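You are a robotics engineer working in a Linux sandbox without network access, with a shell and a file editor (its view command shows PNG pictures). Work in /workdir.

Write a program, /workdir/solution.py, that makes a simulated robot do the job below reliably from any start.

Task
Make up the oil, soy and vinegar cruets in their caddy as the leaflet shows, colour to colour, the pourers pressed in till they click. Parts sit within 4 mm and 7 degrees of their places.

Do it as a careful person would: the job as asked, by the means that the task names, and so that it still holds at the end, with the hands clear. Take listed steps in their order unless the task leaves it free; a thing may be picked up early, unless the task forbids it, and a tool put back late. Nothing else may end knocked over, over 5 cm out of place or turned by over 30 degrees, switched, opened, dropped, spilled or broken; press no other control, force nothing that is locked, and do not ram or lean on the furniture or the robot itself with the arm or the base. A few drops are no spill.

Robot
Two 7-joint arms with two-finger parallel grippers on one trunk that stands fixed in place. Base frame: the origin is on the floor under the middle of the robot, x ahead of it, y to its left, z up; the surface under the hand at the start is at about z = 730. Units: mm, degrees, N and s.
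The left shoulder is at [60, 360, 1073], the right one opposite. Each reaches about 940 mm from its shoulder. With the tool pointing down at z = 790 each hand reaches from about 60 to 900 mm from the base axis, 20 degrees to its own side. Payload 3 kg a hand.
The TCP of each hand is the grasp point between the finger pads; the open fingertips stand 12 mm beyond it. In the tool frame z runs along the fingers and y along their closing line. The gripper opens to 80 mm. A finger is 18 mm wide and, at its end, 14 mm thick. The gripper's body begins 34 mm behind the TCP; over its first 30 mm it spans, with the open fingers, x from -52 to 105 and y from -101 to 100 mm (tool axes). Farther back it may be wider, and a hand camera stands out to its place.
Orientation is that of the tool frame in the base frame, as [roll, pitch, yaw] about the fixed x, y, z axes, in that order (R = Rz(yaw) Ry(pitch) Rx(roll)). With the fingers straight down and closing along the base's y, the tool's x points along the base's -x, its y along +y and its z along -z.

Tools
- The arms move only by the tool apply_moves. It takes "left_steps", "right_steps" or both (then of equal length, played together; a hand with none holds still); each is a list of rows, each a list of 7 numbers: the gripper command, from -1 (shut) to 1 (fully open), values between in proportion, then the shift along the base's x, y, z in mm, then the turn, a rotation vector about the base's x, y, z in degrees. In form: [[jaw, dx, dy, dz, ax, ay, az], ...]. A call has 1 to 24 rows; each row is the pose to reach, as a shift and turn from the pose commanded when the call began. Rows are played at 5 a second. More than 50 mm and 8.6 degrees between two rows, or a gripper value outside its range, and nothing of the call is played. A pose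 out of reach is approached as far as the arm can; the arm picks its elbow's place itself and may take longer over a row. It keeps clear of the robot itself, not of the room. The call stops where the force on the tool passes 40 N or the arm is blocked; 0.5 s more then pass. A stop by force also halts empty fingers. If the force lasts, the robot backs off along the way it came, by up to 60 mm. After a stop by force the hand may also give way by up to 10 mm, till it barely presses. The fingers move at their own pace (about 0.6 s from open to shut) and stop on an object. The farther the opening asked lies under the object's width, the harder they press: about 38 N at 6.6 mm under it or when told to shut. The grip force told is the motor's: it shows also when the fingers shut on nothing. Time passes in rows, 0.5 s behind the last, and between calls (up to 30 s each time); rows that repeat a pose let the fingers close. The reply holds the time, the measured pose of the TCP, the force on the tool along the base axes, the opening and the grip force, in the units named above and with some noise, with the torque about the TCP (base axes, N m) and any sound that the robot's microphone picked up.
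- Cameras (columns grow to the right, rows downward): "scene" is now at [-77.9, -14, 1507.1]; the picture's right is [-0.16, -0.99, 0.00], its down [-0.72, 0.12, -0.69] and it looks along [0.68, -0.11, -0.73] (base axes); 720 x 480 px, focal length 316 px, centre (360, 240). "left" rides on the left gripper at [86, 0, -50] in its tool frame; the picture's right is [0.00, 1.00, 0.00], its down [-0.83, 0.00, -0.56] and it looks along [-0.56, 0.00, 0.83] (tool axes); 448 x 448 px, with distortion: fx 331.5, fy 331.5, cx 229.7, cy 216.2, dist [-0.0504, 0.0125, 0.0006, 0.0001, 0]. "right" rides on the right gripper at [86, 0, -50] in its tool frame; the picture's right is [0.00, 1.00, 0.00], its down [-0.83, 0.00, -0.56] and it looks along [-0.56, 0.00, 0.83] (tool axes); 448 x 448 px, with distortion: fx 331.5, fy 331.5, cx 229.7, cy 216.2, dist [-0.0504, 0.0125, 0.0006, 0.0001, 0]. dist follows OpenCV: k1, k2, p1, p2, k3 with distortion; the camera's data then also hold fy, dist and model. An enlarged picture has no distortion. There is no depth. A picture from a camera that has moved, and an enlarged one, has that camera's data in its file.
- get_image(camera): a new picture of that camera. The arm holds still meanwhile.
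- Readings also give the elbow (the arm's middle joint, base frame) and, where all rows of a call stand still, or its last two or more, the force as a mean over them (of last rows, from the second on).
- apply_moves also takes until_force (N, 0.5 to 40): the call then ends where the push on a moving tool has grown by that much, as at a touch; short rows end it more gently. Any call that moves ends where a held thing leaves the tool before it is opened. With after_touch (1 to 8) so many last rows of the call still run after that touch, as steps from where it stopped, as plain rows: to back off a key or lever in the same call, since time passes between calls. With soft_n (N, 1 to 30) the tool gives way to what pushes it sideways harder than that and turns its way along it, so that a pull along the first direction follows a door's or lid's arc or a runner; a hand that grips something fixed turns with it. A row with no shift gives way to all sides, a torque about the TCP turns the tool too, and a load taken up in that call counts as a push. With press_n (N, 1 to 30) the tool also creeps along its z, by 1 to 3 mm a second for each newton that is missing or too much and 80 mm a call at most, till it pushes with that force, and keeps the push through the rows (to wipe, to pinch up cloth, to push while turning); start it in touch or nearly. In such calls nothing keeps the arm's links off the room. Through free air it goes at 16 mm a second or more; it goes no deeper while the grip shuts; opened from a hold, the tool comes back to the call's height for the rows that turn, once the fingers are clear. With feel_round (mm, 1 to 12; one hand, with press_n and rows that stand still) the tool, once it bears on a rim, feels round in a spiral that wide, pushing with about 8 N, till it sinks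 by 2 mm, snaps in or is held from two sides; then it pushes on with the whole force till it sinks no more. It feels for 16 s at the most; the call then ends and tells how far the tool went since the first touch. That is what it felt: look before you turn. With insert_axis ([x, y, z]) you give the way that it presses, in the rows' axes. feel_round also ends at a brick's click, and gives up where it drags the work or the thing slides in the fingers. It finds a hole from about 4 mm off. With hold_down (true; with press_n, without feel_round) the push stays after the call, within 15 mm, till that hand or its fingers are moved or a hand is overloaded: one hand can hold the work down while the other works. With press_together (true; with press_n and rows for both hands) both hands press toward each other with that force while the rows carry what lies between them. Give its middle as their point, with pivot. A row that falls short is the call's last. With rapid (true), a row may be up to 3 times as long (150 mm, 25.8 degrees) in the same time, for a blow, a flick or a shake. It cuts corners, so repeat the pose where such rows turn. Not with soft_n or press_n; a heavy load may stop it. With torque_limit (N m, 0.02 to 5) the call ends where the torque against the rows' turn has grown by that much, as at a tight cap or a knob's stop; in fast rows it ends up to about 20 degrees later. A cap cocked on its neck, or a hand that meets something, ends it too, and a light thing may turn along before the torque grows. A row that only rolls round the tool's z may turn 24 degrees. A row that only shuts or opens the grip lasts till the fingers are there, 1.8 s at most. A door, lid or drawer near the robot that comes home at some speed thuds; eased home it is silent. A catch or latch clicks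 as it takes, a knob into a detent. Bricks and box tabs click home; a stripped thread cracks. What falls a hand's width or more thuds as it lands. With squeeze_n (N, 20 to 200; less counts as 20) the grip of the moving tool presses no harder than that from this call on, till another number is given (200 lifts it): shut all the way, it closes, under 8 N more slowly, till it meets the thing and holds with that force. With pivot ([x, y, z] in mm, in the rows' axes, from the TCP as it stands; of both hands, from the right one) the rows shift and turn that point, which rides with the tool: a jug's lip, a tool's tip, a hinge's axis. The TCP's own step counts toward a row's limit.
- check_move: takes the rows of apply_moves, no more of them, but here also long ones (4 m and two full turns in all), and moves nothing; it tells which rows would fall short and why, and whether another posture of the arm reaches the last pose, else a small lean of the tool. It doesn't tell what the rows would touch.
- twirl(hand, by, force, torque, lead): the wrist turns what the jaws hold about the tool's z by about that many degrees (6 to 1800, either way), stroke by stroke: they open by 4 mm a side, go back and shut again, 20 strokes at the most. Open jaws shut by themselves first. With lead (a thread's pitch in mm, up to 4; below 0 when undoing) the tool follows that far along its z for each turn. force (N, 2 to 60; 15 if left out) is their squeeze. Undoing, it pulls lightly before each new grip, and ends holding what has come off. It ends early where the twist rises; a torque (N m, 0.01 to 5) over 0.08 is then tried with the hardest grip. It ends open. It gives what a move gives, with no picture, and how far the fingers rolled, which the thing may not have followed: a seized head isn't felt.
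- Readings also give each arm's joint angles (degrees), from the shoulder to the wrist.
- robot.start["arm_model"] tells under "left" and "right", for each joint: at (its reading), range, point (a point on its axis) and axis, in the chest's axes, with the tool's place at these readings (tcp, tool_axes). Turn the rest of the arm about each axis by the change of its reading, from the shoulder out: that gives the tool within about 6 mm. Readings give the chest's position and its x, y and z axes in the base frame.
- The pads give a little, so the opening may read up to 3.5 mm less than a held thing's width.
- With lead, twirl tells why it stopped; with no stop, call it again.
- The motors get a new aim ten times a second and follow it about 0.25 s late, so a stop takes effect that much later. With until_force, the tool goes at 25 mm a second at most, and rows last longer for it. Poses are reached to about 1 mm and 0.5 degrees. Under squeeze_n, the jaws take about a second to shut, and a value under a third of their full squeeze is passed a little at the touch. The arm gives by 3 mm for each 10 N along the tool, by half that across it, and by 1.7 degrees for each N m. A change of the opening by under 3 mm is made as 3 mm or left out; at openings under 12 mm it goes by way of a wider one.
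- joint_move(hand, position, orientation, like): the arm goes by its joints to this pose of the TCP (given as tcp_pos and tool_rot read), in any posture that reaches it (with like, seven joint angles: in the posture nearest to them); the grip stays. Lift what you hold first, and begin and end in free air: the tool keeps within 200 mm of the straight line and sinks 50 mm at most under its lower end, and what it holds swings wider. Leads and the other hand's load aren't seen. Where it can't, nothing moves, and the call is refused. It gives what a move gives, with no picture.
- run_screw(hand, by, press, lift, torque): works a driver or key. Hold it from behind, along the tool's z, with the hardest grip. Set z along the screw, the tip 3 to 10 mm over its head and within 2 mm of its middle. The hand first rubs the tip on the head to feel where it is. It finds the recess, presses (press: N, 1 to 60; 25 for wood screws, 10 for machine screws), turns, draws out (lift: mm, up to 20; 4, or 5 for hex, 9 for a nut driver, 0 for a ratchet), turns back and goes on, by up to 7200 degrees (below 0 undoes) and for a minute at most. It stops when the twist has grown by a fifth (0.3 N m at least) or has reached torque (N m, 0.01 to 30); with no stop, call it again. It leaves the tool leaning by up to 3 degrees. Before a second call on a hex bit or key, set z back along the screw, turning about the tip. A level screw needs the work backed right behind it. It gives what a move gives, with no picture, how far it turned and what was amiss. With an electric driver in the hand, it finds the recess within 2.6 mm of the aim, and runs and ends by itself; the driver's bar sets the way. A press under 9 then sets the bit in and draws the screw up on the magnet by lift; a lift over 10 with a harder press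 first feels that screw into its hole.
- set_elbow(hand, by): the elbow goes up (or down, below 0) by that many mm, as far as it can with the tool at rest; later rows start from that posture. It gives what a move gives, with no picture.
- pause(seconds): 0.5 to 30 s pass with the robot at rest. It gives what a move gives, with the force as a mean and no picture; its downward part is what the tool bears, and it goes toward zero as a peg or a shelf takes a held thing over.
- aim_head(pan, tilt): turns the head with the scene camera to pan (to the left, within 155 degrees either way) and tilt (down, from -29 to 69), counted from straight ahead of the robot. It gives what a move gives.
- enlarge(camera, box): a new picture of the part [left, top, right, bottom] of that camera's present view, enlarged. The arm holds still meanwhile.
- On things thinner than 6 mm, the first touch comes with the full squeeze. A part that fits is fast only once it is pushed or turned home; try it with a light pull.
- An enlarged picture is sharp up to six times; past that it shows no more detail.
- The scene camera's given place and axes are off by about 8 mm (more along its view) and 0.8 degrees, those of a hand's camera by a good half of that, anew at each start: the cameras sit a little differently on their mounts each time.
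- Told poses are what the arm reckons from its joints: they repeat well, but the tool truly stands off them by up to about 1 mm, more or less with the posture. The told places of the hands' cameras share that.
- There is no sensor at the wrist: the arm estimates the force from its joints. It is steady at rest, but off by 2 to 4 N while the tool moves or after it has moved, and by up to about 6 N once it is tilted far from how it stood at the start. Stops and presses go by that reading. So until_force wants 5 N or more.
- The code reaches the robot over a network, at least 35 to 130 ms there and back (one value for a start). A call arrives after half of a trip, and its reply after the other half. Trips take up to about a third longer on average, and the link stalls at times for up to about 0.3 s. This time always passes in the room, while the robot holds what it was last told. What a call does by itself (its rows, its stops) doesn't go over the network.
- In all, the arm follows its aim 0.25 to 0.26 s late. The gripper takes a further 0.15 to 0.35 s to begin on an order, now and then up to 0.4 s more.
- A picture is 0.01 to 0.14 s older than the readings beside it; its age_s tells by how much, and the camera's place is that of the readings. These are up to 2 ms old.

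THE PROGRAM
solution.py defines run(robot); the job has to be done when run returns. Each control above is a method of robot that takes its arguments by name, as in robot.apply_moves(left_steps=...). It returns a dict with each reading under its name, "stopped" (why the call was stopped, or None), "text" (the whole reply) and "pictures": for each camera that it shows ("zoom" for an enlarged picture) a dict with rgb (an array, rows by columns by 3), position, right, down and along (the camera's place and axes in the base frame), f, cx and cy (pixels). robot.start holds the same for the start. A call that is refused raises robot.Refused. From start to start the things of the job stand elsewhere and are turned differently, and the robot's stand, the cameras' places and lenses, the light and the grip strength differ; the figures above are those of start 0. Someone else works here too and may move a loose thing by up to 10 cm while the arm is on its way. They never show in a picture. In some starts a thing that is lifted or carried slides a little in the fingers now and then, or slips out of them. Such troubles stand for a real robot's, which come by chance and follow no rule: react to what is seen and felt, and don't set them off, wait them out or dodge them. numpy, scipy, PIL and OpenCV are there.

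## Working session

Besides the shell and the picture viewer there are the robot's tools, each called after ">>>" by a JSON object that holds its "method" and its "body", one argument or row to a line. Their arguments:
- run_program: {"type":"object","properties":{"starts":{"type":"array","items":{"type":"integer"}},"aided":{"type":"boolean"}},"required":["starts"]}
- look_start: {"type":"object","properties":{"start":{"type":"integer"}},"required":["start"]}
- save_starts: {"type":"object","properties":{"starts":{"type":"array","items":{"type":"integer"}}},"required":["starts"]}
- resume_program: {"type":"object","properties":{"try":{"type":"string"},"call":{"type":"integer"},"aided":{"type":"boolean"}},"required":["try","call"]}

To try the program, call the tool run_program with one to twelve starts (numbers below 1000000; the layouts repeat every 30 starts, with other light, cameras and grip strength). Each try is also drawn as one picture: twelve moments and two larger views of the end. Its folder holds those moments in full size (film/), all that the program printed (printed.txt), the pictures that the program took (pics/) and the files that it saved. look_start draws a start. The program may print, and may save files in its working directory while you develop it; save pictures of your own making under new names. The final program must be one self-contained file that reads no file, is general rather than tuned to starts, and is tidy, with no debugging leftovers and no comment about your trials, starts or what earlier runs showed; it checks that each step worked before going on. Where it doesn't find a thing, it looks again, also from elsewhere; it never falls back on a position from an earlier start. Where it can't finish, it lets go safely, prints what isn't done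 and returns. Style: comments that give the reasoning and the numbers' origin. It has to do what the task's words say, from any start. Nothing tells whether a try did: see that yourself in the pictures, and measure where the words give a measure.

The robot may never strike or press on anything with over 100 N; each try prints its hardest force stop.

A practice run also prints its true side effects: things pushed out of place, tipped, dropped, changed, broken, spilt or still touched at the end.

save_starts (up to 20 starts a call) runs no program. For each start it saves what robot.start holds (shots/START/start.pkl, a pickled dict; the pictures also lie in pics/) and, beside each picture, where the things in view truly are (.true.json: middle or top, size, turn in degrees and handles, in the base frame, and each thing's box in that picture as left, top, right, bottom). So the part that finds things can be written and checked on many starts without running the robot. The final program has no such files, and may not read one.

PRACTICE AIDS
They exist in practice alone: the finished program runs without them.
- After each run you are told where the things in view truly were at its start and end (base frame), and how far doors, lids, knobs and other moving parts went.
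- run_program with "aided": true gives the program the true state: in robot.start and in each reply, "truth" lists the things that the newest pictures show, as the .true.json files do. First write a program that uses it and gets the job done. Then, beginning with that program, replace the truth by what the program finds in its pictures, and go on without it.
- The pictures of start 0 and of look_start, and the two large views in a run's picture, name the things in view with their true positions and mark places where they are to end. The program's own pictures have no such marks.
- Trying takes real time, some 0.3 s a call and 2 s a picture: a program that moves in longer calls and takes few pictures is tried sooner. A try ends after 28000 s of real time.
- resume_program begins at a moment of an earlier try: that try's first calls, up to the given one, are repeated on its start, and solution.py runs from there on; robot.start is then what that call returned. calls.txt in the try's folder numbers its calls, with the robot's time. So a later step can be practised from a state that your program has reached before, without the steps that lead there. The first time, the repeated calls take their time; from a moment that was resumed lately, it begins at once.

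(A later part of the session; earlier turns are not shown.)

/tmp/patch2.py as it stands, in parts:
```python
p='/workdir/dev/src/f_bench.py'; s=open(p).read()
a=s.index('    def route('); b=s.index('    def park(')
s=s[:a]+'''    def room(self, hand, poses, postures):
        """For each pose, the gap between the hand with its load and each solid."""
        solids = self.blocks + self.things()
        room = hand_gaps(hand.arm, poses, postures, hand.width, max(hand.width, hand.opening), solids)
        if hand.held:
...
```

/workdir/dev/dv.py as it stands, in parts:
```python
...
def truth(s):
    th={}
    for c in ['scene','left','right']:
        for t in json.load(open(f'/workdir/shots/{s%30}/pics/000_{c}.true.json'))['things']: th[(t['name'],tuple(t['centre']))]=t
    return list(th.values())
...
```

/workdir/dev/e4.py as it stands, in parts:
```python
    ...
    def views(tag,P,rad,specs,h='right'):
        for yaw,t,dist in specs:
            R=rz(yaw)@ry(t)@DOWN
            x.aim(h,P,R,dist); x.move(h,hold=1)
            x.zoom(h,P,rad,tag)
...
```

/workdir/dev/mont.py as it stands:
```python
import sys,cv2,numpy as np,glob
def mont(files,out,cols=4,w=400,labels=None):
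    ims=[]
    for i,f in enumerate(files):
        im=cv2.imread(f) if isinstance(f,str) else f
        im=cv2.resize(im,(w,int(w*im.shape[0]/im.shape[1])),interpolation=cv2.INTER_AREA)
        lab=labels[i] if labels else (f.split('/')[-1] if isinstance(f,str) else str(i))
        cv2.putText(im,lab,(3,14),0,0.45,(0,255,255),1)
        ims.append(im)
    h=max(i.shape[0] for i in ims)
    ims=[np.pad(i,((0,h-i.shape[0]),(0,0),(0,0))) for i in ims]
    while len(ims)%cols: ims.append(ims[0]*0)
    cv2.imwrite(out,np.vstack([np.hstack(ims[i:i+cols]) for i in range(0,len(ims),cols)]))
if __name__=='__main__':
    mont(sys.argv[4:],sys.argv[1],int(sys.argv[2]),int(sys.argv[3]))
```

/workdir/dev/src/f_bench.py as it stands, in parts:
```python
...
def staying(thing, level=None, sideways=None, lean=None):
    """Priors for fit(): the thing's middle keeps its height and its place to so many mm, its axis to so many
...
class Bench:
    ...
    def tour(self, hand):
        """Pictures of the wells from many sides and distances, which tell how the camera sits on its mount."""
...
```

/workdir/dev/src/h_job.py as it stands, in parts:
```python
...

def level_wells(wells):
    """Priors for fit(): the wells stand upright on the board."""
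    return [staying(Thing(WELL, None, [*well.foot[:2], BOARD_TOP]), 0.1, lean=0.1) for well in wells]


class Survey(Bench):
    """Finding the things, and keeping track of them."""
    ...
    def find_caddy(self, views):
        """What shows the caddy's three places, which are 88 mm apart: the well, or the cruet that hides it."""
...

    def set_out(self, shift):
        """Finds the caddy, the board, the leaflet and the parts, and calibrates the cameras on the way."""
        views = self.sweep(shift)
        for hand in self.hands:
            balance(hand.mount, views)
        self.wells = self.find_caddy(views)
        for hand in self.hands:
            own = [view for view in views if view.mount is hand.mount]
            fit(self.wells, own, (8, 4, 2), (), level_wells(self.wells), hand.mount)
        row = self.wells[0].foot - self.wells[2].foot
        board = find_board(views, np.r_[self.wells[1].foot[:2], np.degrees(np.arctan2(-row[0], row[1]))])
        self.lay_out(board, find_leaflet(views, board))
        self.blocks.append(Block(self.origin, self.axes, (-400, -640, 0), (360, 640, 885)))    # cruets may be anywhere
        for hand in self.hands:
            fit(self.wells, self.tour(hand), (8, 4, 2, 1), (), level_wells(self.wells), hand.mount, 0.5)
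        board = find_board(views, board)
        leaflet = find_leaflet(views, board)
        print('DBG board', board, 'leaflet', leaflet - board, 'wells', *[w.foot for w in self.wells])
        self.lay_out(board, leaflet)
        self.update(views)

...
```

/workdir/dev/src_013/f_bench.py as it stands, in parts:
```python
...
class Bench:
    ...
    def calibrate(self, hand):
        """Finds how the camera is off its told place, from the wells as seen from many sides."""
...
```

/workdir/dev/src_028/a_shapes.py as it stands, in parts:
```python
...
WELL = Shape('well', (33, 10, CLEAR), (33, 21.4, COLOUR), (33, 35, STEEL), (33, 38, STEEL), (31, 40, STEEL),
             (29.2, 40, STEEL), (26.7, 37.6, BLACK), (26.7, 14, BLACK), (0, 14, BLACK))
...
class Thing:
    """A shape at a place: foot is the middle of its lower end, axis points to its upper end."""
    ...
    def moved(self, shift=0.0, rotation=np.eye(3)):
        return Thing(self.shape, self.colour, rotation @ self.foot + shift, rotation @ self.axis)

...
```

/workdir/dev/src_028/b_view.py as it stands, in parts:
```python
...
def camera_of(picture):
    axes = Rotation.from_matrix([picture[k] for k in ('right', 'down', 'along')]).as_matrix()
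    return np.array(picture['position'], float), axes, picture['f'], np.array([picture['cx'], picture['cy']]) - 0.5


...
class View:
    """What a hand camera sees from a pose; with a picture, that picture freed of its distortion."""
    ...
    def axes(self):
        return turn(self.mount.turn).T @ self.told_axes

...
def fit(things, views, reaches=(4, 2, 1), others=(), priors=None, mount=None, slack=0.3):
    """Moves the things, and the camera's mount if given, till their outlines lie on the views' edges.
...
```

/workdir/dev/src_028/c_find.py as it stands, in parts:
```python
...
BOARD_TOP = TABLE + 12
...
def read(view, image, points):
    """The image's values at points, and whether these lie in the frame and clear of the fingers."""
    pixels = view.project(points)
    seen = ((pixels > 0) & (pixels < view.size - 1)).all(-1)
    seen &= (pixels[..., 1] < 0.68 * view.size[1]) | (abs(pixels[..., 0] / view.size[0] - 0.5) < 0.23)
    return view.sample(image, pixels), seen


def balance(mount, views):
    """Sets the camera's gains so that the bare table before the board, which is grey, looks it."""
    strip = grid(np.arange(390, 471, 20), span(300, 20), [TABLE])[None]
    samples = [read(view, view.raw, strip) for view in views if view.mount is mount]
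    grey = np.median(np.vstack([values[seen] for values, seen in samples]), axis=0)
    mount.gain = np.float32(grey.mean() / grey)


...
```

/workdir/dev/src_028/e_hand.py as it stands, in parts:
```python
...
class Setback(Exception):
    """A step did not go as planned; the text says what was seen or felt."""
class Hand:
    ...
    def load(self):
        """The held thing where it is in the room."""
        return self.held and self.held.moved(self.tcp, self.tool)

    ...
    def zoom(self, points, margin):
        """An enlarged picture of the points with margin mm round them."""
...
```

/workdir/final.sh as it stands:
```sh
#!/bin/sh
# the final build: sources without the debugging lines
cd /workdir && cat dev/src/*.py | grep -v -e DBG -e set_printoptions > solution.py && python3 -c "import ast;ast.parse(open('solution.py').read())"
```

```bash
cd /workdir && cat dev/src/f_bench.py; ls runs | tr '\n' ' '
```

```text
# ---------------------------------------------------------------- the table and the ways over it

def staying(thing, level=None, sideways=None, lean=None):
    """Priors for fit(): the thing's middle keeps its height and its place to so many mm, its axis to so many
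    degrees. An outline has hundreds of points, so it takes a small figure to hold out against it."""
    half, priors = thing.shape.length / 2, []
    for way, spread in zip(np.eye(3), (sideways, sideways, level)):
        if spread:
            priors.append((way, half, thing.middle @ way, spread))
    if lean:    # points far out on the axis fix its direction and little else
        lever = half + 5000
        priors += [(way, lever, thing.at(lever) @ way, 5000 * np.radians(lean)) for way in across(thing.axis)]
    return priors


class Bench:
    """What is known of the table, and the hands' free moves over it."""

    def __init__(self, robot):
        self.hands = [Hand(robot, side) for side in ('left', 'right')]
        self.table = Block(np.zeros(3), np.eye(3), (200, -1500, 0), (1500, 1500, TABLE))
        self.blocks, self.wells, self.pins = [self.table], [], []
        self.parts, self.placed = [], {}    # the loose parts, and the seated ones by step
        self.last_seen = {}                 # by kind, which is shape and colour
        self.phantoms = []                  # finds that a close look did not bear out
        self.layout = self.origin = self.axes = self.leaflet = None    # see lay_out()

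    def things(self, *apart):
        return [thing for thing in (*self.wells, *self.pins, *self.parts, *self.placed.values()) if thing not in apart]

    def nearer_hand(self, point):
        return min(self.hands, key=lambda hand: np.linalg.norm(hand.arm.shoulder - point))

    def lay_out(self, board, leaflet):
        """Sets the furniture from the (x, y, yaw) of the board and of the leaflet's foot.
        Its sizes, and the places of what is fixed round the board, are measured from pictures."""
        self.layout = board, leaflet
        self.origin, self.axes = np.r_[board[:2], 0], np.array([heading(board[2]), heading(board[2] + 90), UP])
        self.leaflet = Block(np.r_[leaflet[:2], TABLE], [np.cross(heading(leaflet[2] + 90), LEAFLET_LEAN),
                             heading(leaflet[2] + 90), LEAFLET_LEAN], (0, -212, 0), (150, 212, 300))
        row = unit(self.wells[0].foot - self.wells[2].foot)
        self.blocks = [
            self.table, self.leaflet,
            Block(self.origin, self.axes, (*-BOARD_HALF, TABLE), (*BOARD_HALF, BOARD_TOP)),
            Block(self.wells[1].foot, [np.cross(row, UP), row, UP], (-45, -135, 0), (45, 135, 10)),    # caddy
            Block(self.origin, self.axes, (355, -1500, 0), (600, 1500, 2000)),                         # wall
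            Block(self.origin, self.axes, (270, -1500, 990), (600, 1500, 1080)),                       # sill
            Block(self.origin, self.axes, (-500, -1500, 0), (600, -640, 860))]                         # side table
        self.pins = [Thing(shape, None, self.origin + [x, y, BOARD_TOP] @ self.axes)
                     for shape, x in ((SLEEVE, 20), (PEG, 115)) for y in (-190, -270, -350)]

    def room(self, hand, poses, postures):
        """For each pose, the gap between the hand with its load and each solid."""
        solids = self.blocks + self.things()
        room = hand_gaps(hand.arm, poses, postures, hand.width, max(hand.width, hand.opening), solids)
        if hand.held:
            shape = hand.held.shape
            balls = hand.held.at(np.linspace(0.4 * shape.radius, shape.length - 0.4 * shape.radius, 6))
            balls = poses[:, None, :3] + balls @ tool_of(poses).transpose(0, 2, 1)
            room = np.minimum(room, gaps(balls, shape.radius, solids))
        return room

    def route(self, hand, goal):
        """The corners of a way over to the pose, no higher than it takes to keep 28 mm from everything:
        a load may slide down by nearly that, and one that slips out has the shortest fall. None if there is no way."""
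        arm, options = hand.arm, []
        for level, pulled_in in grid(np.arange(760, 1101, 34), (0, 1)):
            start, end = arm.raised(hand.pose, level), arm.raised(goal, level)
            # A wide turn may need the room, or the reach, that there is only at half an arm's length.
            halfway = [np.r_[arm.shoulder[:2] + 500 * heading(arm.bearing(pose))[:2], pose[2:]]
                       for _, pose in (start, end)]
            corners = [*start, *(halfway if pulled_in else []), *end[::-1]]
            up, over, down = (line(leg, 25, 8) for leg in ([hand.pose, start[0]], corners, [end[0], goal]))
            postures, spare = arm.follow(hand.joints, np.vstack([up, over, down])[:, None])
            if spare[0] < 1:
                continue
            room = self.room(hand, np.vstack([up[-1], over]), postures[len(up) - 1:-len(down), 0]).min()
            options.append((room, corners))
            if room >= 28:
                break
        room, corners = max(options, key=lambda option: option[0], default=(0, None))
        return corners if room > 2 else None

    def back_out(self, hand):
        """Leaves a corner from which no way leads straight up, by the short move that ends with the most room
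        and comes no nearer to anything that is close. Gives whether there was one."""
        arm = hand.arm
        ends = [shifted(hand.pose, 90 * unit(heading(arm.bearing(hand.pose) + yaw) + climb * UP))
                for yaw, climb in grid(np.arange(90, 271, 22.5), (0.1, 0.5, 1, 2))]
        ways = np.linspace(hand.pose, ends, 13)
        postures, spare = arm.follow(hand.joints, ways)
        room = np.array([self.room(hand, *step) for step in zip(ways, postures)])
        able = (spare > 1) & (room > np.minimum(room[0], 10) - 0.5).all((0, 2))
        if able.any():
            # More than FAR is not told apart, so among equals the room along the way decides.
            hand.move(ends[np.argmax(np.where(able, room[-1].min(1) + room.min(2).mean(0), -np.inf))], step=10)
        return able.any()

    def travel(self, hand, *goals, patience=1):
        """Up, over and down to the first of the poses to which there is a way. Gives its index."""
        for other in self.hands:
            if other is not hand and goals[0] is not hand.rest and np.linalg.norm(other.tcp - other.rest[:3]) > 100:
                self.park(other)
        for index, goal in enumerate(goals):
            corners = self.route(hand, goal)
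            if corners:
                # Upright legs are calls of their own, since the arm cuts the corners within a call.
                for leg, step in ((corners[:1], 40), (corners[1:], 40), ([goal], 20)):
                    if abs(leg - hand.pose).max() > 1.5:
                        hand.move(*leg, step=step)
                return index
        if patience and self.back_out(hand):
            return self.travel(hand, *goals, patience=patience - 1)
        raise Setback(f'there is no free way for the {hand.side} hand')

    def park(self, hand):
        self.travel(hand, hand.rest)
        if abs(hand.joints[2]) > 30:    # the upper arm's roll
            hand.unwind()

    def lookouts(self, hand, point, options):
        """The poses for rows (yaw from the arm's bearing, pitch, distance), and which of them will do."""
        yaw, pitch, distance = np.array(options, float).T
        poses = hand.aimed(point, hand.arm.bearing(point) + yaw, pitch, distance)
        postures, spare = hand.postures(poses)
        room = hand_gaps(hand.arm, poses, postures, hand.width, hand.width, self.blocks + self.things()).min(1)
        return poses, (spare > 8) & (room > 22)

    def sweep(self, shift, near=False):
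        """Pictures of the table from over 300 mm above it: a slanting row, a steep one and, if asked for,
        one of the strip next to the robot."""
        views, rows = [], [(450, 1090, 0), (650, 1060, 20)] + [(420, 1090, 30)] * near
        for hand in self.hands:
            self.park(hand)
            for number, (x, z, pitch) in enumerate(rows):
                for y in (120, 360, 600) if number % 2 else (600, 360, 120):
                    self.travel(hand, np.array([x, y * hand.arm.side + shift, z, 0, pitch, 0.0]))
                    views.append(hand.look())
        return views

    def tour(self, hand):
        """Pictures of the wells from many sides and distances, which tell how the camera sits on its mount."""
        point = self.wells[1].at(35) + 40 * hand.arm.side * self.axes[1]
        options = [(-70, 0, 260), (-35, -20, 340), (0, 0, 230), (0, 22, 300), (35, -20, 280), (70, 0, 340),
                   (130, -10, 260)] * np.array([-hand.arm.side, 1, 1])
        poses, able = self.lookouts(hand, point, options)
        views = []
        for pose in poses[able]:
            self.travel(hand, pose)
            views.append(hand.zoom([well.at(35) for well in self.wells], 45))
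        return views
002_start1 004_start0 005_start0 006_start0 007_start0 007_start1 007_start10 007_start11 007_start2 007_start3 007_start4 007_start5 007_start6 007_start7 007_start8 007_start9 008_start8 009_start0 010_start26 010_start9 011_start11 011_start26 011_start28 011_start9 012_start0 013_start0 014_start0 015_start0 016_start0 017_start0 018_start0 019_start0 020_start0 021_start0 022_start10 022_start11 022_start12 022_start7 023_start0 023_start12 024_start11 024_start12 024_start14 024_start22 024_start28 024_start8 025_start1 025_start12 025_start2 025_start20 025_start23 025_start3 025_start4 025_start5 025_start6 025_start9 026_start13 026_start15 026_start16 026_start17 026_start18 026_start19 026_start21 026_start24 026_start25 026_start27 026_start35 026_start40 027_start60 027_start62 027_start66 027_start68 027_start69 027_start71 027_start72 027_start74 027_start80 027_start82 027_start88 027_start89 028_start129 028_start61 028_start63 028_start64 028_start65 028_start67 028_start70 028_start73 028_start83 028_start85 028_start86 028_start99 029_start65 030_start70 
```

```bash
cd /workdir && ls runs/028_start129 | head -20; ls runs/028_start129/pics | head -70 | tr '\n' ' '; python3 -c "
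import json,glob
f=sorted(glob.glob('runs/028_start129/pics/*zoom.json'))[0]; print(f,json.load(open(f)))"; head -60 runs/028_start129/calls.txt | cut -c1-150 | tail -15; ls shots | tr '\n' ' '; cat tab.py | head -20; sed -n 1,110p dev/src/c_find.py
```

```text
calls.txt
film
film.png
pics
printed.txt
solution.py
000_left.json 000_left.png 000_right.json 000_right.png 000_scene.json 000_scene.png 005_left.json 005_left.png 007_left.json 007_left.png 010_left.json 010_left.png 012_left.json 012_left.png 015_left.json 015_left.png 017_left.json 017_left.png 021_right.json 021_right.png 023_right.json 023_right.png 026_right.json 026_right.png 028_right.json 028_right.png 030_right.json 030_right.png 033_right.json 033_right.png 038_zoom.json 038_zoom.png 040_zoom.json 040_zoom.png 044_zoom.json 044_zoom.png 048_zoom.json 048_zoom.png 052_zoom.json 052_zoom.png 055_zoom.json 055_zoom.png 057_zoom.json 057_zoom.png 061_zoom.json 061_zoom.png 065_zoom.json 065_zoom.png 067_zoom.json 067_zoom.png 071_right.json 071_right.png 072_zoom.json 072_zoom.png 074_right.json 074_right.png 075_zoom.json 075_zoom.png 078_zoom.json 078_zoom.png 083_zoom.json 083_zoom.png 091_zoom.json 091_zoom.png 100_left.json 100_left.png 101_zoom.json 101_zoom.png 103_left.json 103_left.png runs/028_start129/pics/038_zoom.json {'position': [504.1, -225.4, 991.9], 'right': [-0.4699, 0.8827, -0.002], 'down': [0.7294, 0.3895, 0.5624], 'along': [0.4973, 0.2628, -0.8268], 'f': 413.9, 'cx': 297.7, 'cy': 243.6, 'age_s': 0.049}
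46 80.8 s apply_moves
47 81.8 s apply_moves
48 81.9 s enlarge
49 83.0 s apply_moves
50 86.2 s apply_moves
51 86.3 s enlarge
52 89.9 s apply_moves
53 90.1 s enlarge
54 125.5 s apply_moves
55 126.8 s apply_moves
56 126.9 s get_image
57 127.0 s enlarge
58 130.4 s apply_moves
59 130.5 s get_image
60 130.6 s enlarge
0 1 10 11 12 13 14 15 16 17 18 19 2 20 21 22 23 24 25 26 27 28 29 3 4 5 6 7 8 9 import json,pickle,glob
for s in range(30):
    th={}
    for c in ['scene','left','right']:
        for t in json.load(open(f'shots/{s}/pics/000_{c}.true.json'))['things']:
            th[(t['name'],tuple(t['centre']))]=t
    d=pickle.load(open(f'shots/{s}/start.pkl','rb'))
    print('==',s,d['left_tcp_pos'],d['right_tcp_pos'],d['head pan, tilt'],d['pictures']['scene']['position'],d['chest position'])
    by={}
    for k,t in sorted(th.items()):
        by.setdefault(t['name'],[]).append('(%d %d %d y%d t%d)'%(*t['centre'],t['yaw'],t['tilt']))
    for k,v in by.items(): print('  ',k[:8],*v, end=';')
    print()


# ---------------------------------------------------------------- finding things

COLOURS = ('red', 'green', 'blue')
BOARD_TOP = TABLE + 12
BOARD_HALF = np.array([170.0, 400.0])
# For each shape: the height of its painted band, the least and most area (mm2) that it shows,
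# and how far the middle of that patch may lie from the band's own.
MARKS = {CRUET: (49.3, 250, 6000, 27), RING: (6, 150, 2600, 10), POURER: (24, 100, 2000, 8), CAP: (15.5, 90, 1500, 10),
         WELL: (28, 60, 2500, 40)}


def rest_poses(shape):
    """The ways a shape comes to rest: its axis, and the height of its band over what it lies on."""
    poses = [(UP, MARKS[shape][0])]
    if shape in (CRUET, POURER, CAP):
        poses += [(heading(yaw), shape.radius) for yaw in range(0, 360 if shape is POURER else 180, 15)]
    if shape is POURER:    # tipped onto its stopper
        poses += [(unit(heading(yaw) + 0.47 * UP), 17.5) for yaw in range(0, 360, 30)]
    if shape is RING:      # half off the board
        poses += [(unit(UP + 0.5 * heading(yaw)), 14) for yaw in range(0, 360, 90)]
    return poses


def patches(view, colour):
    """Middles and pixel counts of the picture's patches of a colour."""
    rgb = cv2.GaussianBlur(view.rgb, (0, 0), 0.8)
    if colour == 'black':
        # Dark against the surroundings: a closing of about 45 mm wipes a cap out, and leaves shadows.
        size = int(45 * view.f / max(view.eye[2] - TABLE, 100)) | 1
        light = rgb.max(-1) + 8
        mask = light < 0.55 * cv2.morphologyEx(light, cv2.MORPH_CLOSE, np.ones((size, size), np.uint8))
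        mask &= np.max([tint(rgb, c) for c in COLOURS], 0) < 0.35
        mask = cv2.morphologyEx(mask.astype(np.uint8), cv2.MORPH_OPEN, np.ones((size // 8 | 1,) * 2, np.uint8))
    else:
        mask = cv2.morphologyEx((tint(rgb, colour) > 0.3).astype(np.uint8), cv2.MORPH_CLOSE, np.ones((3, 3), np.uint8))
    _, _, stats, middles = cv2.connectedComponentsWithStats(mask)
    return zip(middles[1:], stats[1:, cv2.CC_STAT_AREA])


def match(thing, views, shifts, others=()):
    """For each shift of the thing, 0 to 1: how well the painted edges of its outline meet the views.
    One view alone gives two thirds at most, so that agreement between views wins.
    Also gives how many whole views of it there were."""
    total, weight = np.zeros(len(shifts)), 0.0
    for view in views:
        if (abs(view.project(thing.middle) - view.size / 2) > 0.6 * view.size).any():
            continue
        if thing.shape is CRUET and abs(unit(thing.middle - view.eye) @ thing.axis) > 0.9:
            continue    # seen end on, the label mirrors its surroundings and shows no colour
        points, normals, paint, other = thing.outline(view.eye, thing.shape.radius / 5)
        painted = paint >= BLACK
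        if painted.sum() < 8:
            continue
        keep = painted & view.shows(points, [*others, *view.held])
        if keep.sum() < 0.3 * painted.sum():
            continue
        moves = view.project(thing.middle + shifts) - view.project(thing.middle)
        image = view.rgb
        side = max(1.7 * view.scale(thing.middle), 3.0 if thing.shape is CRUET else 1.8) * normals[keep]
        inner, outer = (view.sample(image, view.project(points[keep] + k * side)[:, None] + moves) for k in (-1, 1))
        total += contrast(inner, outer, paint[keep], other[keep], thing.colour).sum(0) / painted.sum()
        weight += keep.sum() / painted.sum()
    return total / (weight + 0.5), weight


def search(shape, colour, views, known, allowed, levels=(TABLE, BOARD_TOP)):
    """Places where the views show such a thing, as (score, thing), the best first.
    Patches that a known thing explains are passed over, and so are places that allowed() rejects."""
    band, least, most, play = MARKS[shape]
    near = grid(span(play, max(2, play / 10)), span(play, max(2, play / 10)), [0])
    close = grid(span(6, 2), span(6, 2), span(4, 4))
    found = []
    for view in views:
        for pixel, count in patches(view, colour):
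            spot, ray = view.on_level(pixel, BOARD_TOP + 12), view.rays(pixel[None])
            if not (least < count * view.scale(spot) ** 2 < most and view.shows(spot[None])[0]):
                continue
            if any(t.cast(view.eye, ray)[1][0] == (BLACK if colour == 'black' else COLOUR) and
                   colour in ('black', t.colour) for t in known):
                continue
            if any(score > 0.5 and np.linalg.norm(np.cross(t.at(band) - view.eye, ray[0])) < play + 2
                   for score, t in found):
                continue
            poses = []
            for axis, height in rest_poses(shape):
                spot = view.on_level(pixel, np.mean(levels) + height)
                if allowed(spot):
                    thing = Thing(shape, colour, spot - band * axis, axis)
                    scores = match(thing, [view], near)[0]
                    poses.append((scores.max() + 0.05 * (axis is UP), height, thing.moved(near[scores.argmax()])))
            options = []
            for score, height, thing in sorted(poses, key=lambda pose: -pose[0])[:3]:
                sight = thing.at(band) - view.eye
                for level in levels if score > 0.2 else ():
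                    option = thing.moved(sight * (level + height - thing.at(band)[2]) / sight[2])
                    scores = match(option, views, close, known)[0]
                    options.append((scores.max(), option.moved(close[scores.argmax()])))
            if options:
                found.append(max(options, key=lambda option: option[0]))
    best = []
    for score, thing in sorted(found, key=lambda option: -option[0]):
        if all(np.linalg.norm(thing.at(band) - t.at(band)) > 1.7 * shape.radius for _, t in best):
            best.append((score, thing))
    return best


def flipped(thing):
    """The same thing end for end, about its painted band."""
```

```bash
cd /workdir && cat > dev/wells.py <<'EOF'
# offline check of set_out's well fit on recorded tries
exec(open('/workdir/dev/dv.py').read())
import copy
def pic(f):
    j=json.load(open(f)); j['rgb']=cv2.imread(f[:-4]+'png')[:,:,::-1]; return j
def load(d):
    s=int(d.split('start')[-1])
    st=pickle.load(open(f'/workdir/shots/{s%30}/start.pkl','rb'))
    M={h:Hand(type('R',(),{'start':st}),h).mount for h in('left','right')}
    c=[t for t in truth(s) if 'caddy' in t['name']][0]['centre']
    def view(f,side):
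        j=pic(f); m=M[side]; eye,axes,_,_=camera_of(j); tool=axes.T@m.axes; v=View(m,eye-tool@m.eye,tool,80,None,j); v.file=f; return v
    fs=sorted((f for f in glob.glob(d+'/pics/*.json') if not os.path.basename(f).startswith('000')),key=lambda f:int(os.path.basename(f).split('_')[0]))
    S=[view(f,f.split('_')[-1][:-5]) for f in fs[:12]]
    T={'left':[],'right':[]}
    for f in fs[12:]:
        if 'zoom' not in f: break
        j=json.load(open(f)); p=np.array(j['position']); a=np.array(j['along']); q=p+a*(777-p[2])/a[2]
        side='left' if q[1]>c[1] else 'right'
        T[side].append(view(f,side))
    for h in M: balance(M[h],S)
    return M,S,T,np.array([[c[0],c[1]+k,742] for k in(88,0,-88)])
if __name__=='__main__':
  for d in sys.argv[1:]:
    M,S,T,true=load(d)
    J=Survey.__new__(Survey); J.placed={}
    W0=J.find_caddy(S)
    err=lambda W:np.round([np.linalg.norm((w.foot-t)[:2]) for w,t in zip(W,true)],1)
    out=f'{d[-11:]:>11} n{len(T["left"])},{len(T["right"])} found {err(W0)}'
    W=[w.moved() for w in W0]
    for h in M:
        sh=fit(W,[v for v in S if v.mount is M[h]],(8,4,2),(),level_wells(W),M[h]); out+=f' | {h[0]} {err(W)} {np.round(sh,1)}'
    for h in M:
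        sh=fit(W,T[h],(8,4,2,1),(),level_wells(W),M[h],0.5); out+=f' | T{h[0]} {err(W)} {np.round(sh,1)}'
    print(out,flush=True)
EOF
export OMP_NUM_THREADS=1 OPENBLAS_NUM_THREADS=1
(python3 dev/wells.py runs/028_* > /tmp/wa.txt 2>&1 &) ; python3 dev/wells.py runs/027_* > /tmp/wb.txt 2>&1; sleep 15; cat /tmp/wa.txt /tmp/wb.txt | sed 's/  */ /g'
```

```text
28_start129 n4,6 found [3.1 4.3 5.3] | l [ 4.6 28.6 5.3] [0.7 0.2 0. ] | r [ 1. 31.1 1.1] [0.7 0.1 0.7] | Tl [ 1.4 40.1 1.4] [0.9 0.1 0.9] | Tr [ 1.2 40.9 0.9] [0.9 0.1 0.9]
028_start61 n6,6 found [5.9 5.6 5.8] | l [2.7 2.6 2.7] [0.7 0.7 0.8] | r [5.2 5.1 5. ] [0.8 0.7 0.7] | Tl [1.9 1.8 1.7] [0.9 0.9 0.9] | Tr [0.7 0.9 1.1] [0.9 0.9 0.9]
028_start63 n4,6 found [3.9 5.2 7.6] | l [6.7 6.5 5.6] [0.8 0.7 0.8] | r [1.8 1.7 1.7] [0.8 0.8 0.8] | Tl [0.2 0.5 0.8] [0.8 0.9 0.9] | Tr [0.6 0.3 0.2] [0.9 0.9 1. ]
Traceback (most recent call last):
 File "/workdir/dev/wells.py", line 25, in <module>
 M,S,T,true=load(d)
 ~~~~^^^
 File "/workdir/dev/wells.py", line 10, in load
 c=[t for t in truth(s) if 'caddy' in t['name']][0]['centre']
 ~~~~~~~~~~~~~~~~~~~~~~~~~~~~~~~~~~~~~~~~~~~~~^^^
IndexError: list index out of range
027_start60 n4,6 found [3.2 6.7 3.8] | l [1.6 1.2 0.7] [0.7 0.7 0.8] | r [3.8 3.9 3.9] [0.7 0.8 0.8] | Tl [0.5 0.8 1.2] [0.9 0.8 0.9] | Tr [1.3 1.3 1.3] [0.9 0.9 0.9]
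027_start62 n4,6 found [5.2 8.1 5.9] | l [6.3 6.8 7.8] [0.7 0.7 0.7] | r [1.8 2.1 2.1] [0.7 0.7 0.7] | Tl [0.6 0.8 1. ] [0.9 0.9 0.9] | Tr [1.4 1.2 1. ] [0.9 0.9 0.9]
027_start66 n4,6 found [1.5 2.9 3.8] | l [0.2 0.1 0.3] [0.7 0.8 0.8] | r [4.3 4.2 4.3] [0.8 0.8 0.8] | Tl [0.8 0.6 0.4] [0.9 0.9 0.9] | Tr [1.4 1.2 1. ] [0.9 0.9 0.9]
027_start68 n6,4 found [1.8 1.9 4.7] | l [3.6 3.3 3.3] [0.7 0.8 0.8] | r [2.2 2.4 2.6] [0.8 0.8 0.8] | Tl [0.7 0.7 0.8] [0.9 0.9 0.9] | Tr [0.5 0.5 0.7] [0.9 0.9 1. ]
027_start69 n4,6 found [3.7 3. 4.1] | l [4.9 5.7 4.1] [0.7 0.6 0. ] | r [3.3 3.2 3.2] [0.7 0.7 0.7] | Tl [1.1 1.1 1.1] [0.9 0.9 0.9] | Tr [0.6 0.6 0.5] [0.9 0.9 0.9]
027_start71 n4,6 found [5.6 4.4 3.6] | l [5.2 4.9 4.9] [0.7 0.8 0.9] | r [3.1 3. 2.9] [0.7 0.7 0.8] | Tl [1.3 0.9 0.6] [0.9 0.9 0.9] | Tr [0.6 0.6 0.8] [0.9 0.9 0.9]
Traceback (most recent call last):
 File "/workdir/dev/wells.py", line 25, in <module>
 M,S,T,true=load(d)
 ~~~~^^^
 File "/workdir/dev/wells.py", line 10, in load
 c=[t for t in truth(s) if 'caddy' in t['name']][0]['centre']
 ~~~~~~~~~~~~~~~~~~~~~~~~~~~~~~~~~~~~~~~~~~~~~^^^
IndexError: list index out of range
```

```bash
cd /workdir && grep -n "def balance" -A14 dev/src/*.py | cut -c1-170; python3 - <<'EOF'
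import re
p='/workdir/dev/src/h_job.py'; s=open(p).read()
s=s.replace('''    def set_out(self, shift):
''','''    def calibrate(self, hand, views, reaches, slack):
        """Fits the wells, and the way the hand's camera sits, to its views. Gives whether they show the caddy.
        A well in plain sight has 0.6 of its outline found, or more; one that is not may drift, and is left as it was."""
        wells = [well.moved() for well in self.wells]
        found = np.array(fit(wells, views, reaches, (), level_wells(wells), hand.mount, slack)) > 0.4
        self.wells = [new if sure else old for sure, new, old in zip(found, wells, self.wells)]
        return found.any()

    def set_out(self, shift):
''')
s=s.replace('''            own = [view for view in views if view.mount is hand.mount]
            fit(self.wells, own, (8, 4, 2), (), level_wells(self.wells), hand.mount)
''','''            self.calibrate(hand, [view for view in views if view.mount is hand.mount], (8, 4, 2), 0.3)
''')
s=s.replace('''            fit(self.wells, self.tour(hand), (8, 4, 2, 1), (), level_wells(self.wells), hand.mount, 0.5)
''','''            if not self.calibrate(hand, self.tour(hand), (8, 4, 2, 1), 0.5):
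                raise Setback('the caddy is not where it was seen')
''')
s=s.replace('''def level_wells(wells):
    """Priors for fit(): the wells stand upright on the board."""
    return [staying(Thing(WELL, None, [*well.foot[:2], BOARD_TOP]), 0.1, lean=0.1) for well in wells]


''','')
s=s.replace('''        found = np.array(fit(wells, views, reaches, (), level_wells(wells), hand.mount, slack)) > 0.4
''','''        upright = [staying(Thing(WELL, None, [*well.foot[:2], BOARD_TOP]), 0.1, lean=0.1) for well in wells]
        found = np.array(fit(wells, views, reaches, (), upright, hand.mount, slack)) > 0.4
''')
s=s.replace("A well in plain sight has 0.6 of its outline found, or more; one that is not may drift, and is left as it was.","A well in plain sight has 0.6 or more of its outline found; any other may have drifted, and stays as it was.")
open(p,'w').write(s)
p='/workdir/dev/wells.py'; s=open(p).read()
s=s.replace("""    c=[t for t in truth(s) if 'caddy' in t['name']][0]['centre']
""","")
s=s.replace("""    T={'left':[],'right':[]}
""","""    for h in M: balance(M[h],S)
    J=Survey.__new__(Survey); J.placed={}; J.wells=J.find_caddy(S); m=np.mean([w.foot for w in J.wells],0)
    c=[653+50*round((m[0]-653)/50),-20+50*round((m[1]+20)/50)]
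    T={'left':[],'right':[]}
""")
s=s.replace("""    for h in M: balance(M[h],S)
    return M,S,T,""","""    return J,M,S,T,""")
s=s[:s.index("if __name__")]+'''for d in sys.argv[1:]:
    J,M,S,T,true=load(d)
    err=lambda:np.round([np.linalg.norm((w.foot-t)[:2]) for w,t in zip(J.wells,true)],1)
    out=f'{d[5:]} n{len(T["left"])},{len(T["right"])} {err()}'
    H={h:type('H',(),{'mount':M[h]}) for h in M}
    for h in M: out+=f' {int(J.calibrate(H[h],[v for v in S if v.mount is M[h]],(8,4,2),0.3))}'
    out+=f' {err()}'
    for h in M: out+=f' {int(J.calibrate(H[h],T[h],(8,4,2,1),0.5))}'
    print(out,err(),flush=True)
'''
open(p,'w').write(s)
EOF
grep -n level_wells dev/src/*.py dev/sim.py
export OMP_NUM_THREADS=1 OPENBLAS_NUM_THREADS=1
(python3 dev/wells.py runs/028_* runs/026_* > /tmp/wa.txt 2>&1 &) ; python3 dev/wells.py runs/027_* runs/025_* runs/024_start2* > /tmp/wb.txt 2>&1; sleep 30; cat /tmp/wa.txt /tmp/wb.txt | sed 's/  */ /g'
```

```text
dev/src/c_find.py:150:def balance(mount, views):
dev/src/c_find.py-151-    """Sets the camera's gains so that the bare table before the board, which is grey, looks it."""
dev/src/c_find.py-152-    strip = grid(np.arange(390, 471, 20), span(300, 20), [TABLE])[None]
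dev/src/c_find.py-153-    samples = [read(view, view.raw, strip) for view in views if view.mount is mount]
dev/src/c_find.py-154-    grey = np.median(np.vstack([values[seen] for values, seen in samples]), axis=0)
dev/src/c_find.py-155-    mount.gain = np.float32(grey.mean() / grey)
dev/src/c_find.py-156-
dev/src/c_find.py-157-
dev/src/c_find.py-158-def find_board(views, guess):
dev/src/c_find.py-159-    """The board's (x, y, yaw): its outline is where yellow bamboo gives way to the grey table."""
dev/src/c_find.py-160-    rim = np.array([[x, y, BOARD_TOP] for x in (-170, 170) for y in span(380, 40)] +
dev/src/c_find.py-161-                   [[x, y, BOARD_TOP] for x in span(150, 20) for y in (-400, 400)], float)
dev/src/c_find.py-162-    outward = np.c_[np.sign(rim[:, :2]) * (abs(rim[:, :2]) == BOARD_HALF), np.zeros(len(rim))]
dev/src/c_find.py-163-
dev/src/c_find.py-164-    def score(view, place):
028_start129 n4,6 [3.1 4.3 5.3] 1 1 [1. 0.9 1.1] 1 1 [1.2 1. 0.9]
028_start61 n6,6 [5.9 5.6 5.8] 1 1 [5.2 5.1 5. ] 1 1 [0.7 0.9 1.1]
028_start63 n4,6 [3.9 5.2 7.6] 1 1 [1.8 1.7 1.7] 1 1 [0.6 0.3 0.2]
028_start64 n6,4 [5.7 7.8 5.9] 1 1 [2.7 2.2 2. ] 1 1 [1.2 0.8 0.5]
028_start65 n5,6 [4. 5.6 5.8] 1 1 [4.8 5. 4.9] 1 1 [1.1 1.4 1.6]
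028_start67 n4,6 [1.2 1.1 1.6] 1 1 [3. 2.9 2.8] 1 1 [0.7 0.9 1. ]
028_start70 n5,6 [0.2 0.8 2.4] 1 1 [3.7 3.6 3.5] 1 1 [0.3 0.6 0.8]
028_start73 n4,6 [2.3 3.4 3.3] 1 1 [3.2 3.1 3.1] 1 1 [1. 0.8 0.7]
028_start83 n4,6 [4. 2.7 3.2] 1 1 [3. 3. 3.] 1 1 [0.5 0.9 1.2]
028_start85 n4,6 [6.1 6.3 6.3] 1 1 [3.4 3.4 3.4] 1 1 [0.6 0.6 0.5]
028_start86 n6,4 [1.7 3.1 0.8] 1 1 [2. 2.2 2.5] 1 1 [1.3 1.3 1.4]
028_start99 n4,6 [2.8 2.5 1.1] 1 1 [4.5 4.4 4.6] 1 1 [0.8 1.1 1.5]
026_start13 n4,6 [1. 2.1 2.4] 1 1 [3.8 3.6 3.6] 1 1 [1.9 1.5 1.2]
026_start15 n6,6 [6.4 5.4 5.6] 1 1 [1. 0.7 0.4] 1 1 [2.6 2.6 2.6]
026_start16 n5,6 [4.7 5.2 5.3] 1 1 [4.5 4.8 5.1] 1 1 [1.6 1.4 1.2]
026_start17 n4,6 [4.6 4. 5.9] 1 1 [1.9 1.9 2. ] 1 1 [1.9 1.6 1.3]
026_start18 n6,5 [8.5 7.7 7.1] 1 1 [7.2 6.6 6.1] 1 1 [1.1 0.9 0.6]
026_start19 n5,6 [4.4 3.9 2.9] 1 1 [3.9 3.8 3.7] 1 1 [1.9 1.5 1.1]
026_start21 n7,6 [8.9 4.7 4.9] 1 1 [3.9 4.1 4. ] 1 1 [0.3 0.5 0.7]
026_start24 n6,5 [2.1 4.3 3.8] 1 1 [6.5 5.8 5.3] 1 1 [0.6 0.8 1. ]
026_start25 n4,6 [10.7 12.8 11.3] 1 1 [8. 8.1 7.9] 1 1 [1.3 1.1 0.9]
026_start27 n5,6 [7.3 5.1 4.9] 1 1 [4.3 4. 4. ] 1 1 [1.7 1.6 1.4]
026_start35 n5,6 [2.2 3.2 3.2] 1 1 [1.2 1.1 1. ] 1 1 [1.6 1.6 1.6]
026_start40 n5,6 [0.6 2. 3.5] 1 1 [2.3 2.4 2.5] 1 1 [0.7 0.6 0.6]
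027_start60 n4,6 [3.2 6.7 3.8] 1 1 [3.8 3.9 3.9] 1 1 [1.3 1.3 1.3]
027_start62 n4,6 [5.2 8.1 5.9] 1 1 [1.8 2.1 2.1] 1 1 [1.4 1.2 1. ]
027_start66 n4,6 [1.5 2.9 3.8] 1 1 [4.3 4.2 4.3] 1 1 [1.4 1.2 1. ]
027_start68 n6,4 [1.8 1.9 4.7] 1 1 [2.2 2.4 2.6] 1 1 [0.5 0.5 0.7]
027_start69 n4,6 [3.7 3. 4.1] 1 1 [3.3 3.2 3.2] 1 1 [0.6 0.6 0.5]
027_start71 n4,6 [5.6 4.4 3.6] 1 1 [3.1 3. 2.9] 1 1 [0.6 0.6 0.8]
027_start72 n6,6 [5.3 5.8 4.6] 1 1 [3.6 4.2 3.4] 1 1 [1.1 1.2 1.3]
027_start74 n5,6 [2.3 3.8 2.9] 1 1 [4.2 4.5 4.2] 1 1 [1. 0.9 0.9]
027_start80 n5,6 [6.3 3.5 7.5] 1 1 [1.7 1.9 1.9] 1 1 [0.4 0.6 0.9]
027_start82 n4,6 [1.1 2.5 0. ] 1 1 [0.9 0.8 0.9] 1 1 [1. 1.1 1.1]
027_start88 n4,6 [6.1 5.5 4.2] 1 1 [2.7 2.7 2.5] 1 1 [0.3 0.2 0.1]
027_start89 n6,6 [3.4 4.2 3.5] 1 1 [5.6 5.3 6.3] 1 1 [1.6 1.3 1. ]
025_start1 n5,6 [3.9 4.3 2.4] 1 1 [3. 2.9 2.9] 1 1 [1.6 1.5 1.5]
025_start12 n5,6 [2.1 2.8 3.7] 1 1 [5. 4.9 4.7] 1 1 [0.7 0.5 0.5]
025_start2 n4,6 [8.1 7.4 6.9] 1 1 [6. 5.9 5.7] 1 1 [1.8 1.6 1.4]
025_start20 n6,6 [7.5 4. 5. ] 1 1 [4.4 4.2 4.2] 1 1 [1.2 1.1 1. ]
025_start23 n4,6 [4.5 4.5 4.4] 1 1 [4. 4.1 4. ] 1 1 [0.1 0.1 0.2]
025_start3 n4,6 [0.9 9.4 7.9] 1 1 [6.5 6.5 6.5] 1 1 [2.4 2.4 2.4]
025_start4 n6,3 [2.3 2.1 2.4] 1 1 [3.2 3.2 3.2] 1 1 [2.8 2.5 2.2]
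025_start5 n5,7 [2.3 2.7 8.8] 1 1 [2. 2.2 2.3] 1 1 [1. 1.1 1.2]
025_start6 n4,6 [7.3 8.2 5.5] 1 1 [4. 3.8 3.9] 1 1 [0.6 0.7 0.8]
025_start9 n4,7 [ 9.6 10.3 12.4] 1 1 [7.5 7.4 7.3] 1 1 [0.2 0.4 0.7]
024_start22 n4,6 [4.9 6.9 7.4] 1 1 [1.8 1.9 1.9] 1 1 [0.9 1.1 1.2]
024_start28 n4,6 [2.5 1.8 1.1] 1 1 [2.2 2.3 2.3] 1 1 [2.1 2.1 2. ]
```

```bash
cd /workdir && ./final.sh && awk 'length>120' solution.py; grep -c -E "DBG|FIXED" solution.py; python3 -m pyflakes solution.py 2>&1 | head; wc -l solution.py; md5sum solution.py; rm -rf dev/src_031; cp -r dev/src dev/src_031; cp solution.py dev/solution_031.py; diff dev/solution_028.py solution.py
```

```text
0
python3.13: No module named pyflakes
1818 solution.py
2cbf92578ec66351fe0a90521944d52e  solution.py
946a947,949
>     def nearer_hand(self, point):
>         return min(self.hands, key=lambda hand: np.linalg.norm(hand.arm.shoulder - point))
> 
1233,1237d1235
< def level_wells(wells):
<     """Priors for fit(): the wells stand upright on the board."""
<     return [staying(Thing(WELL, None, [*well.foot[:2], BOARD_TOP]), 0.1, lean=0.1) for well in wells]
< 
< 
1319a1318,1326
>     def calibrate(self, hand, views, reaches, slack):
>         """Fits the wells, and the way the hand's camera sits, to its views. Gives whether they show the caddy.
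>         A well in plain sight has 0.6 or more of its outline found; any other may have drifted, and stays as it was."""
>         wells = [well.moved() for well in self.wells]
>         upright = [staying(Thing(WELL, None, [*well.foot[:2], BOARD_TOP]), 0.1, lean=0.1) for well in wells]
>         found = np.array(fit(wells, views, reaches, (), upright, hand.mount, slack)) > 0.4
>         self.wells = [new if sure else old for sure, new, old in zip(found, wells, self.wells)]
>         return found.any()
> 
1327,1328c1334
<             own = [view for view in views if view.mount is hand.mount]
<             fit(self.wells, own, (8, 4, 2), (), level_wells(self.wells), hand.mount)
---
>             self.calibrate(hand, [view for view in views if view.mount is hand.mount], (8, 4, 2), 0.3)
1334c1340,1341
<             fit(self.wells, self.tour(hand), (8, 4, 2, 1), (), level_wells(self.wells), hand.mount, 0.5)
---
>             if not self.calibrate(hand, self.tour(hand), (8, 4, 2, 1), 0.5):
>                 raise Setback('the caddy is not where it was seen')
1342c1349
<         hand = min(self.hands, key=lambda hand: np.linalg.norm(hand.arm.shoulder - part.middle))
---
>         hand = self.nearer_hand(part.middle)
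1382c1389
<         hand = min(self.hands, key=lambda hand: np.linalg.norm(hand.arm.shoulder - point))
---
>         hand = self.nearer_hand(point)
1608a1616,1625
>     def nudge(self, hand, ring, cruet):
>         """Presses a ring that has jammed askew on the end of the neck level with the mouth, from where it drops.
>         Pulling it off instead would squeeze it onto the neck, and might lift the cruet."""
>         mouth, lean = cruet.at(CRUET.length), np.degrees(np.arctan2(ring.axis[1], ring.axis[0]))
>         bearing = hand.arm.bearing(mouth)
>         hand.grip(20)    # the fingertips, 14 mm thick, then cover its wall on both sides; one is on the high side
>         self.travel(hand, *(np.r_[mouth + 38 * UP, 0, 0, bearing + yaw] for yaw in ((lean - bearing) % 180 - 90, 0)))
>         hand.feel(np.r_[hand.sent[:2], mouth[2] + 12, hand.sent[3:]], 10, 1.5)
>         hand.rise(30)
> 
1625c1642
<     def verify(self, step):
---
>     def verify(self, step, nudged=False):
1627c1644
<         one that hangs askew or is gone counts as loose again."""
---
>         one that hangs far askew or is gone counts as loose again."""
1642c1659,1662
<             self.tamp(min(self.hands, key=lambda hand: np.linalg.norm(hand.arm.shoulder - part.middle)), part, seen)
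---
>             self.tamp(self.nearer_hand(part.middle), part, seen)
>         elif there and shape is RING and seen.tilt < 25 and not nudged:
>             self.nudge(self.nearer_hand(part.middle), seen, host)
>             self.verify(step, nudged=True)
```

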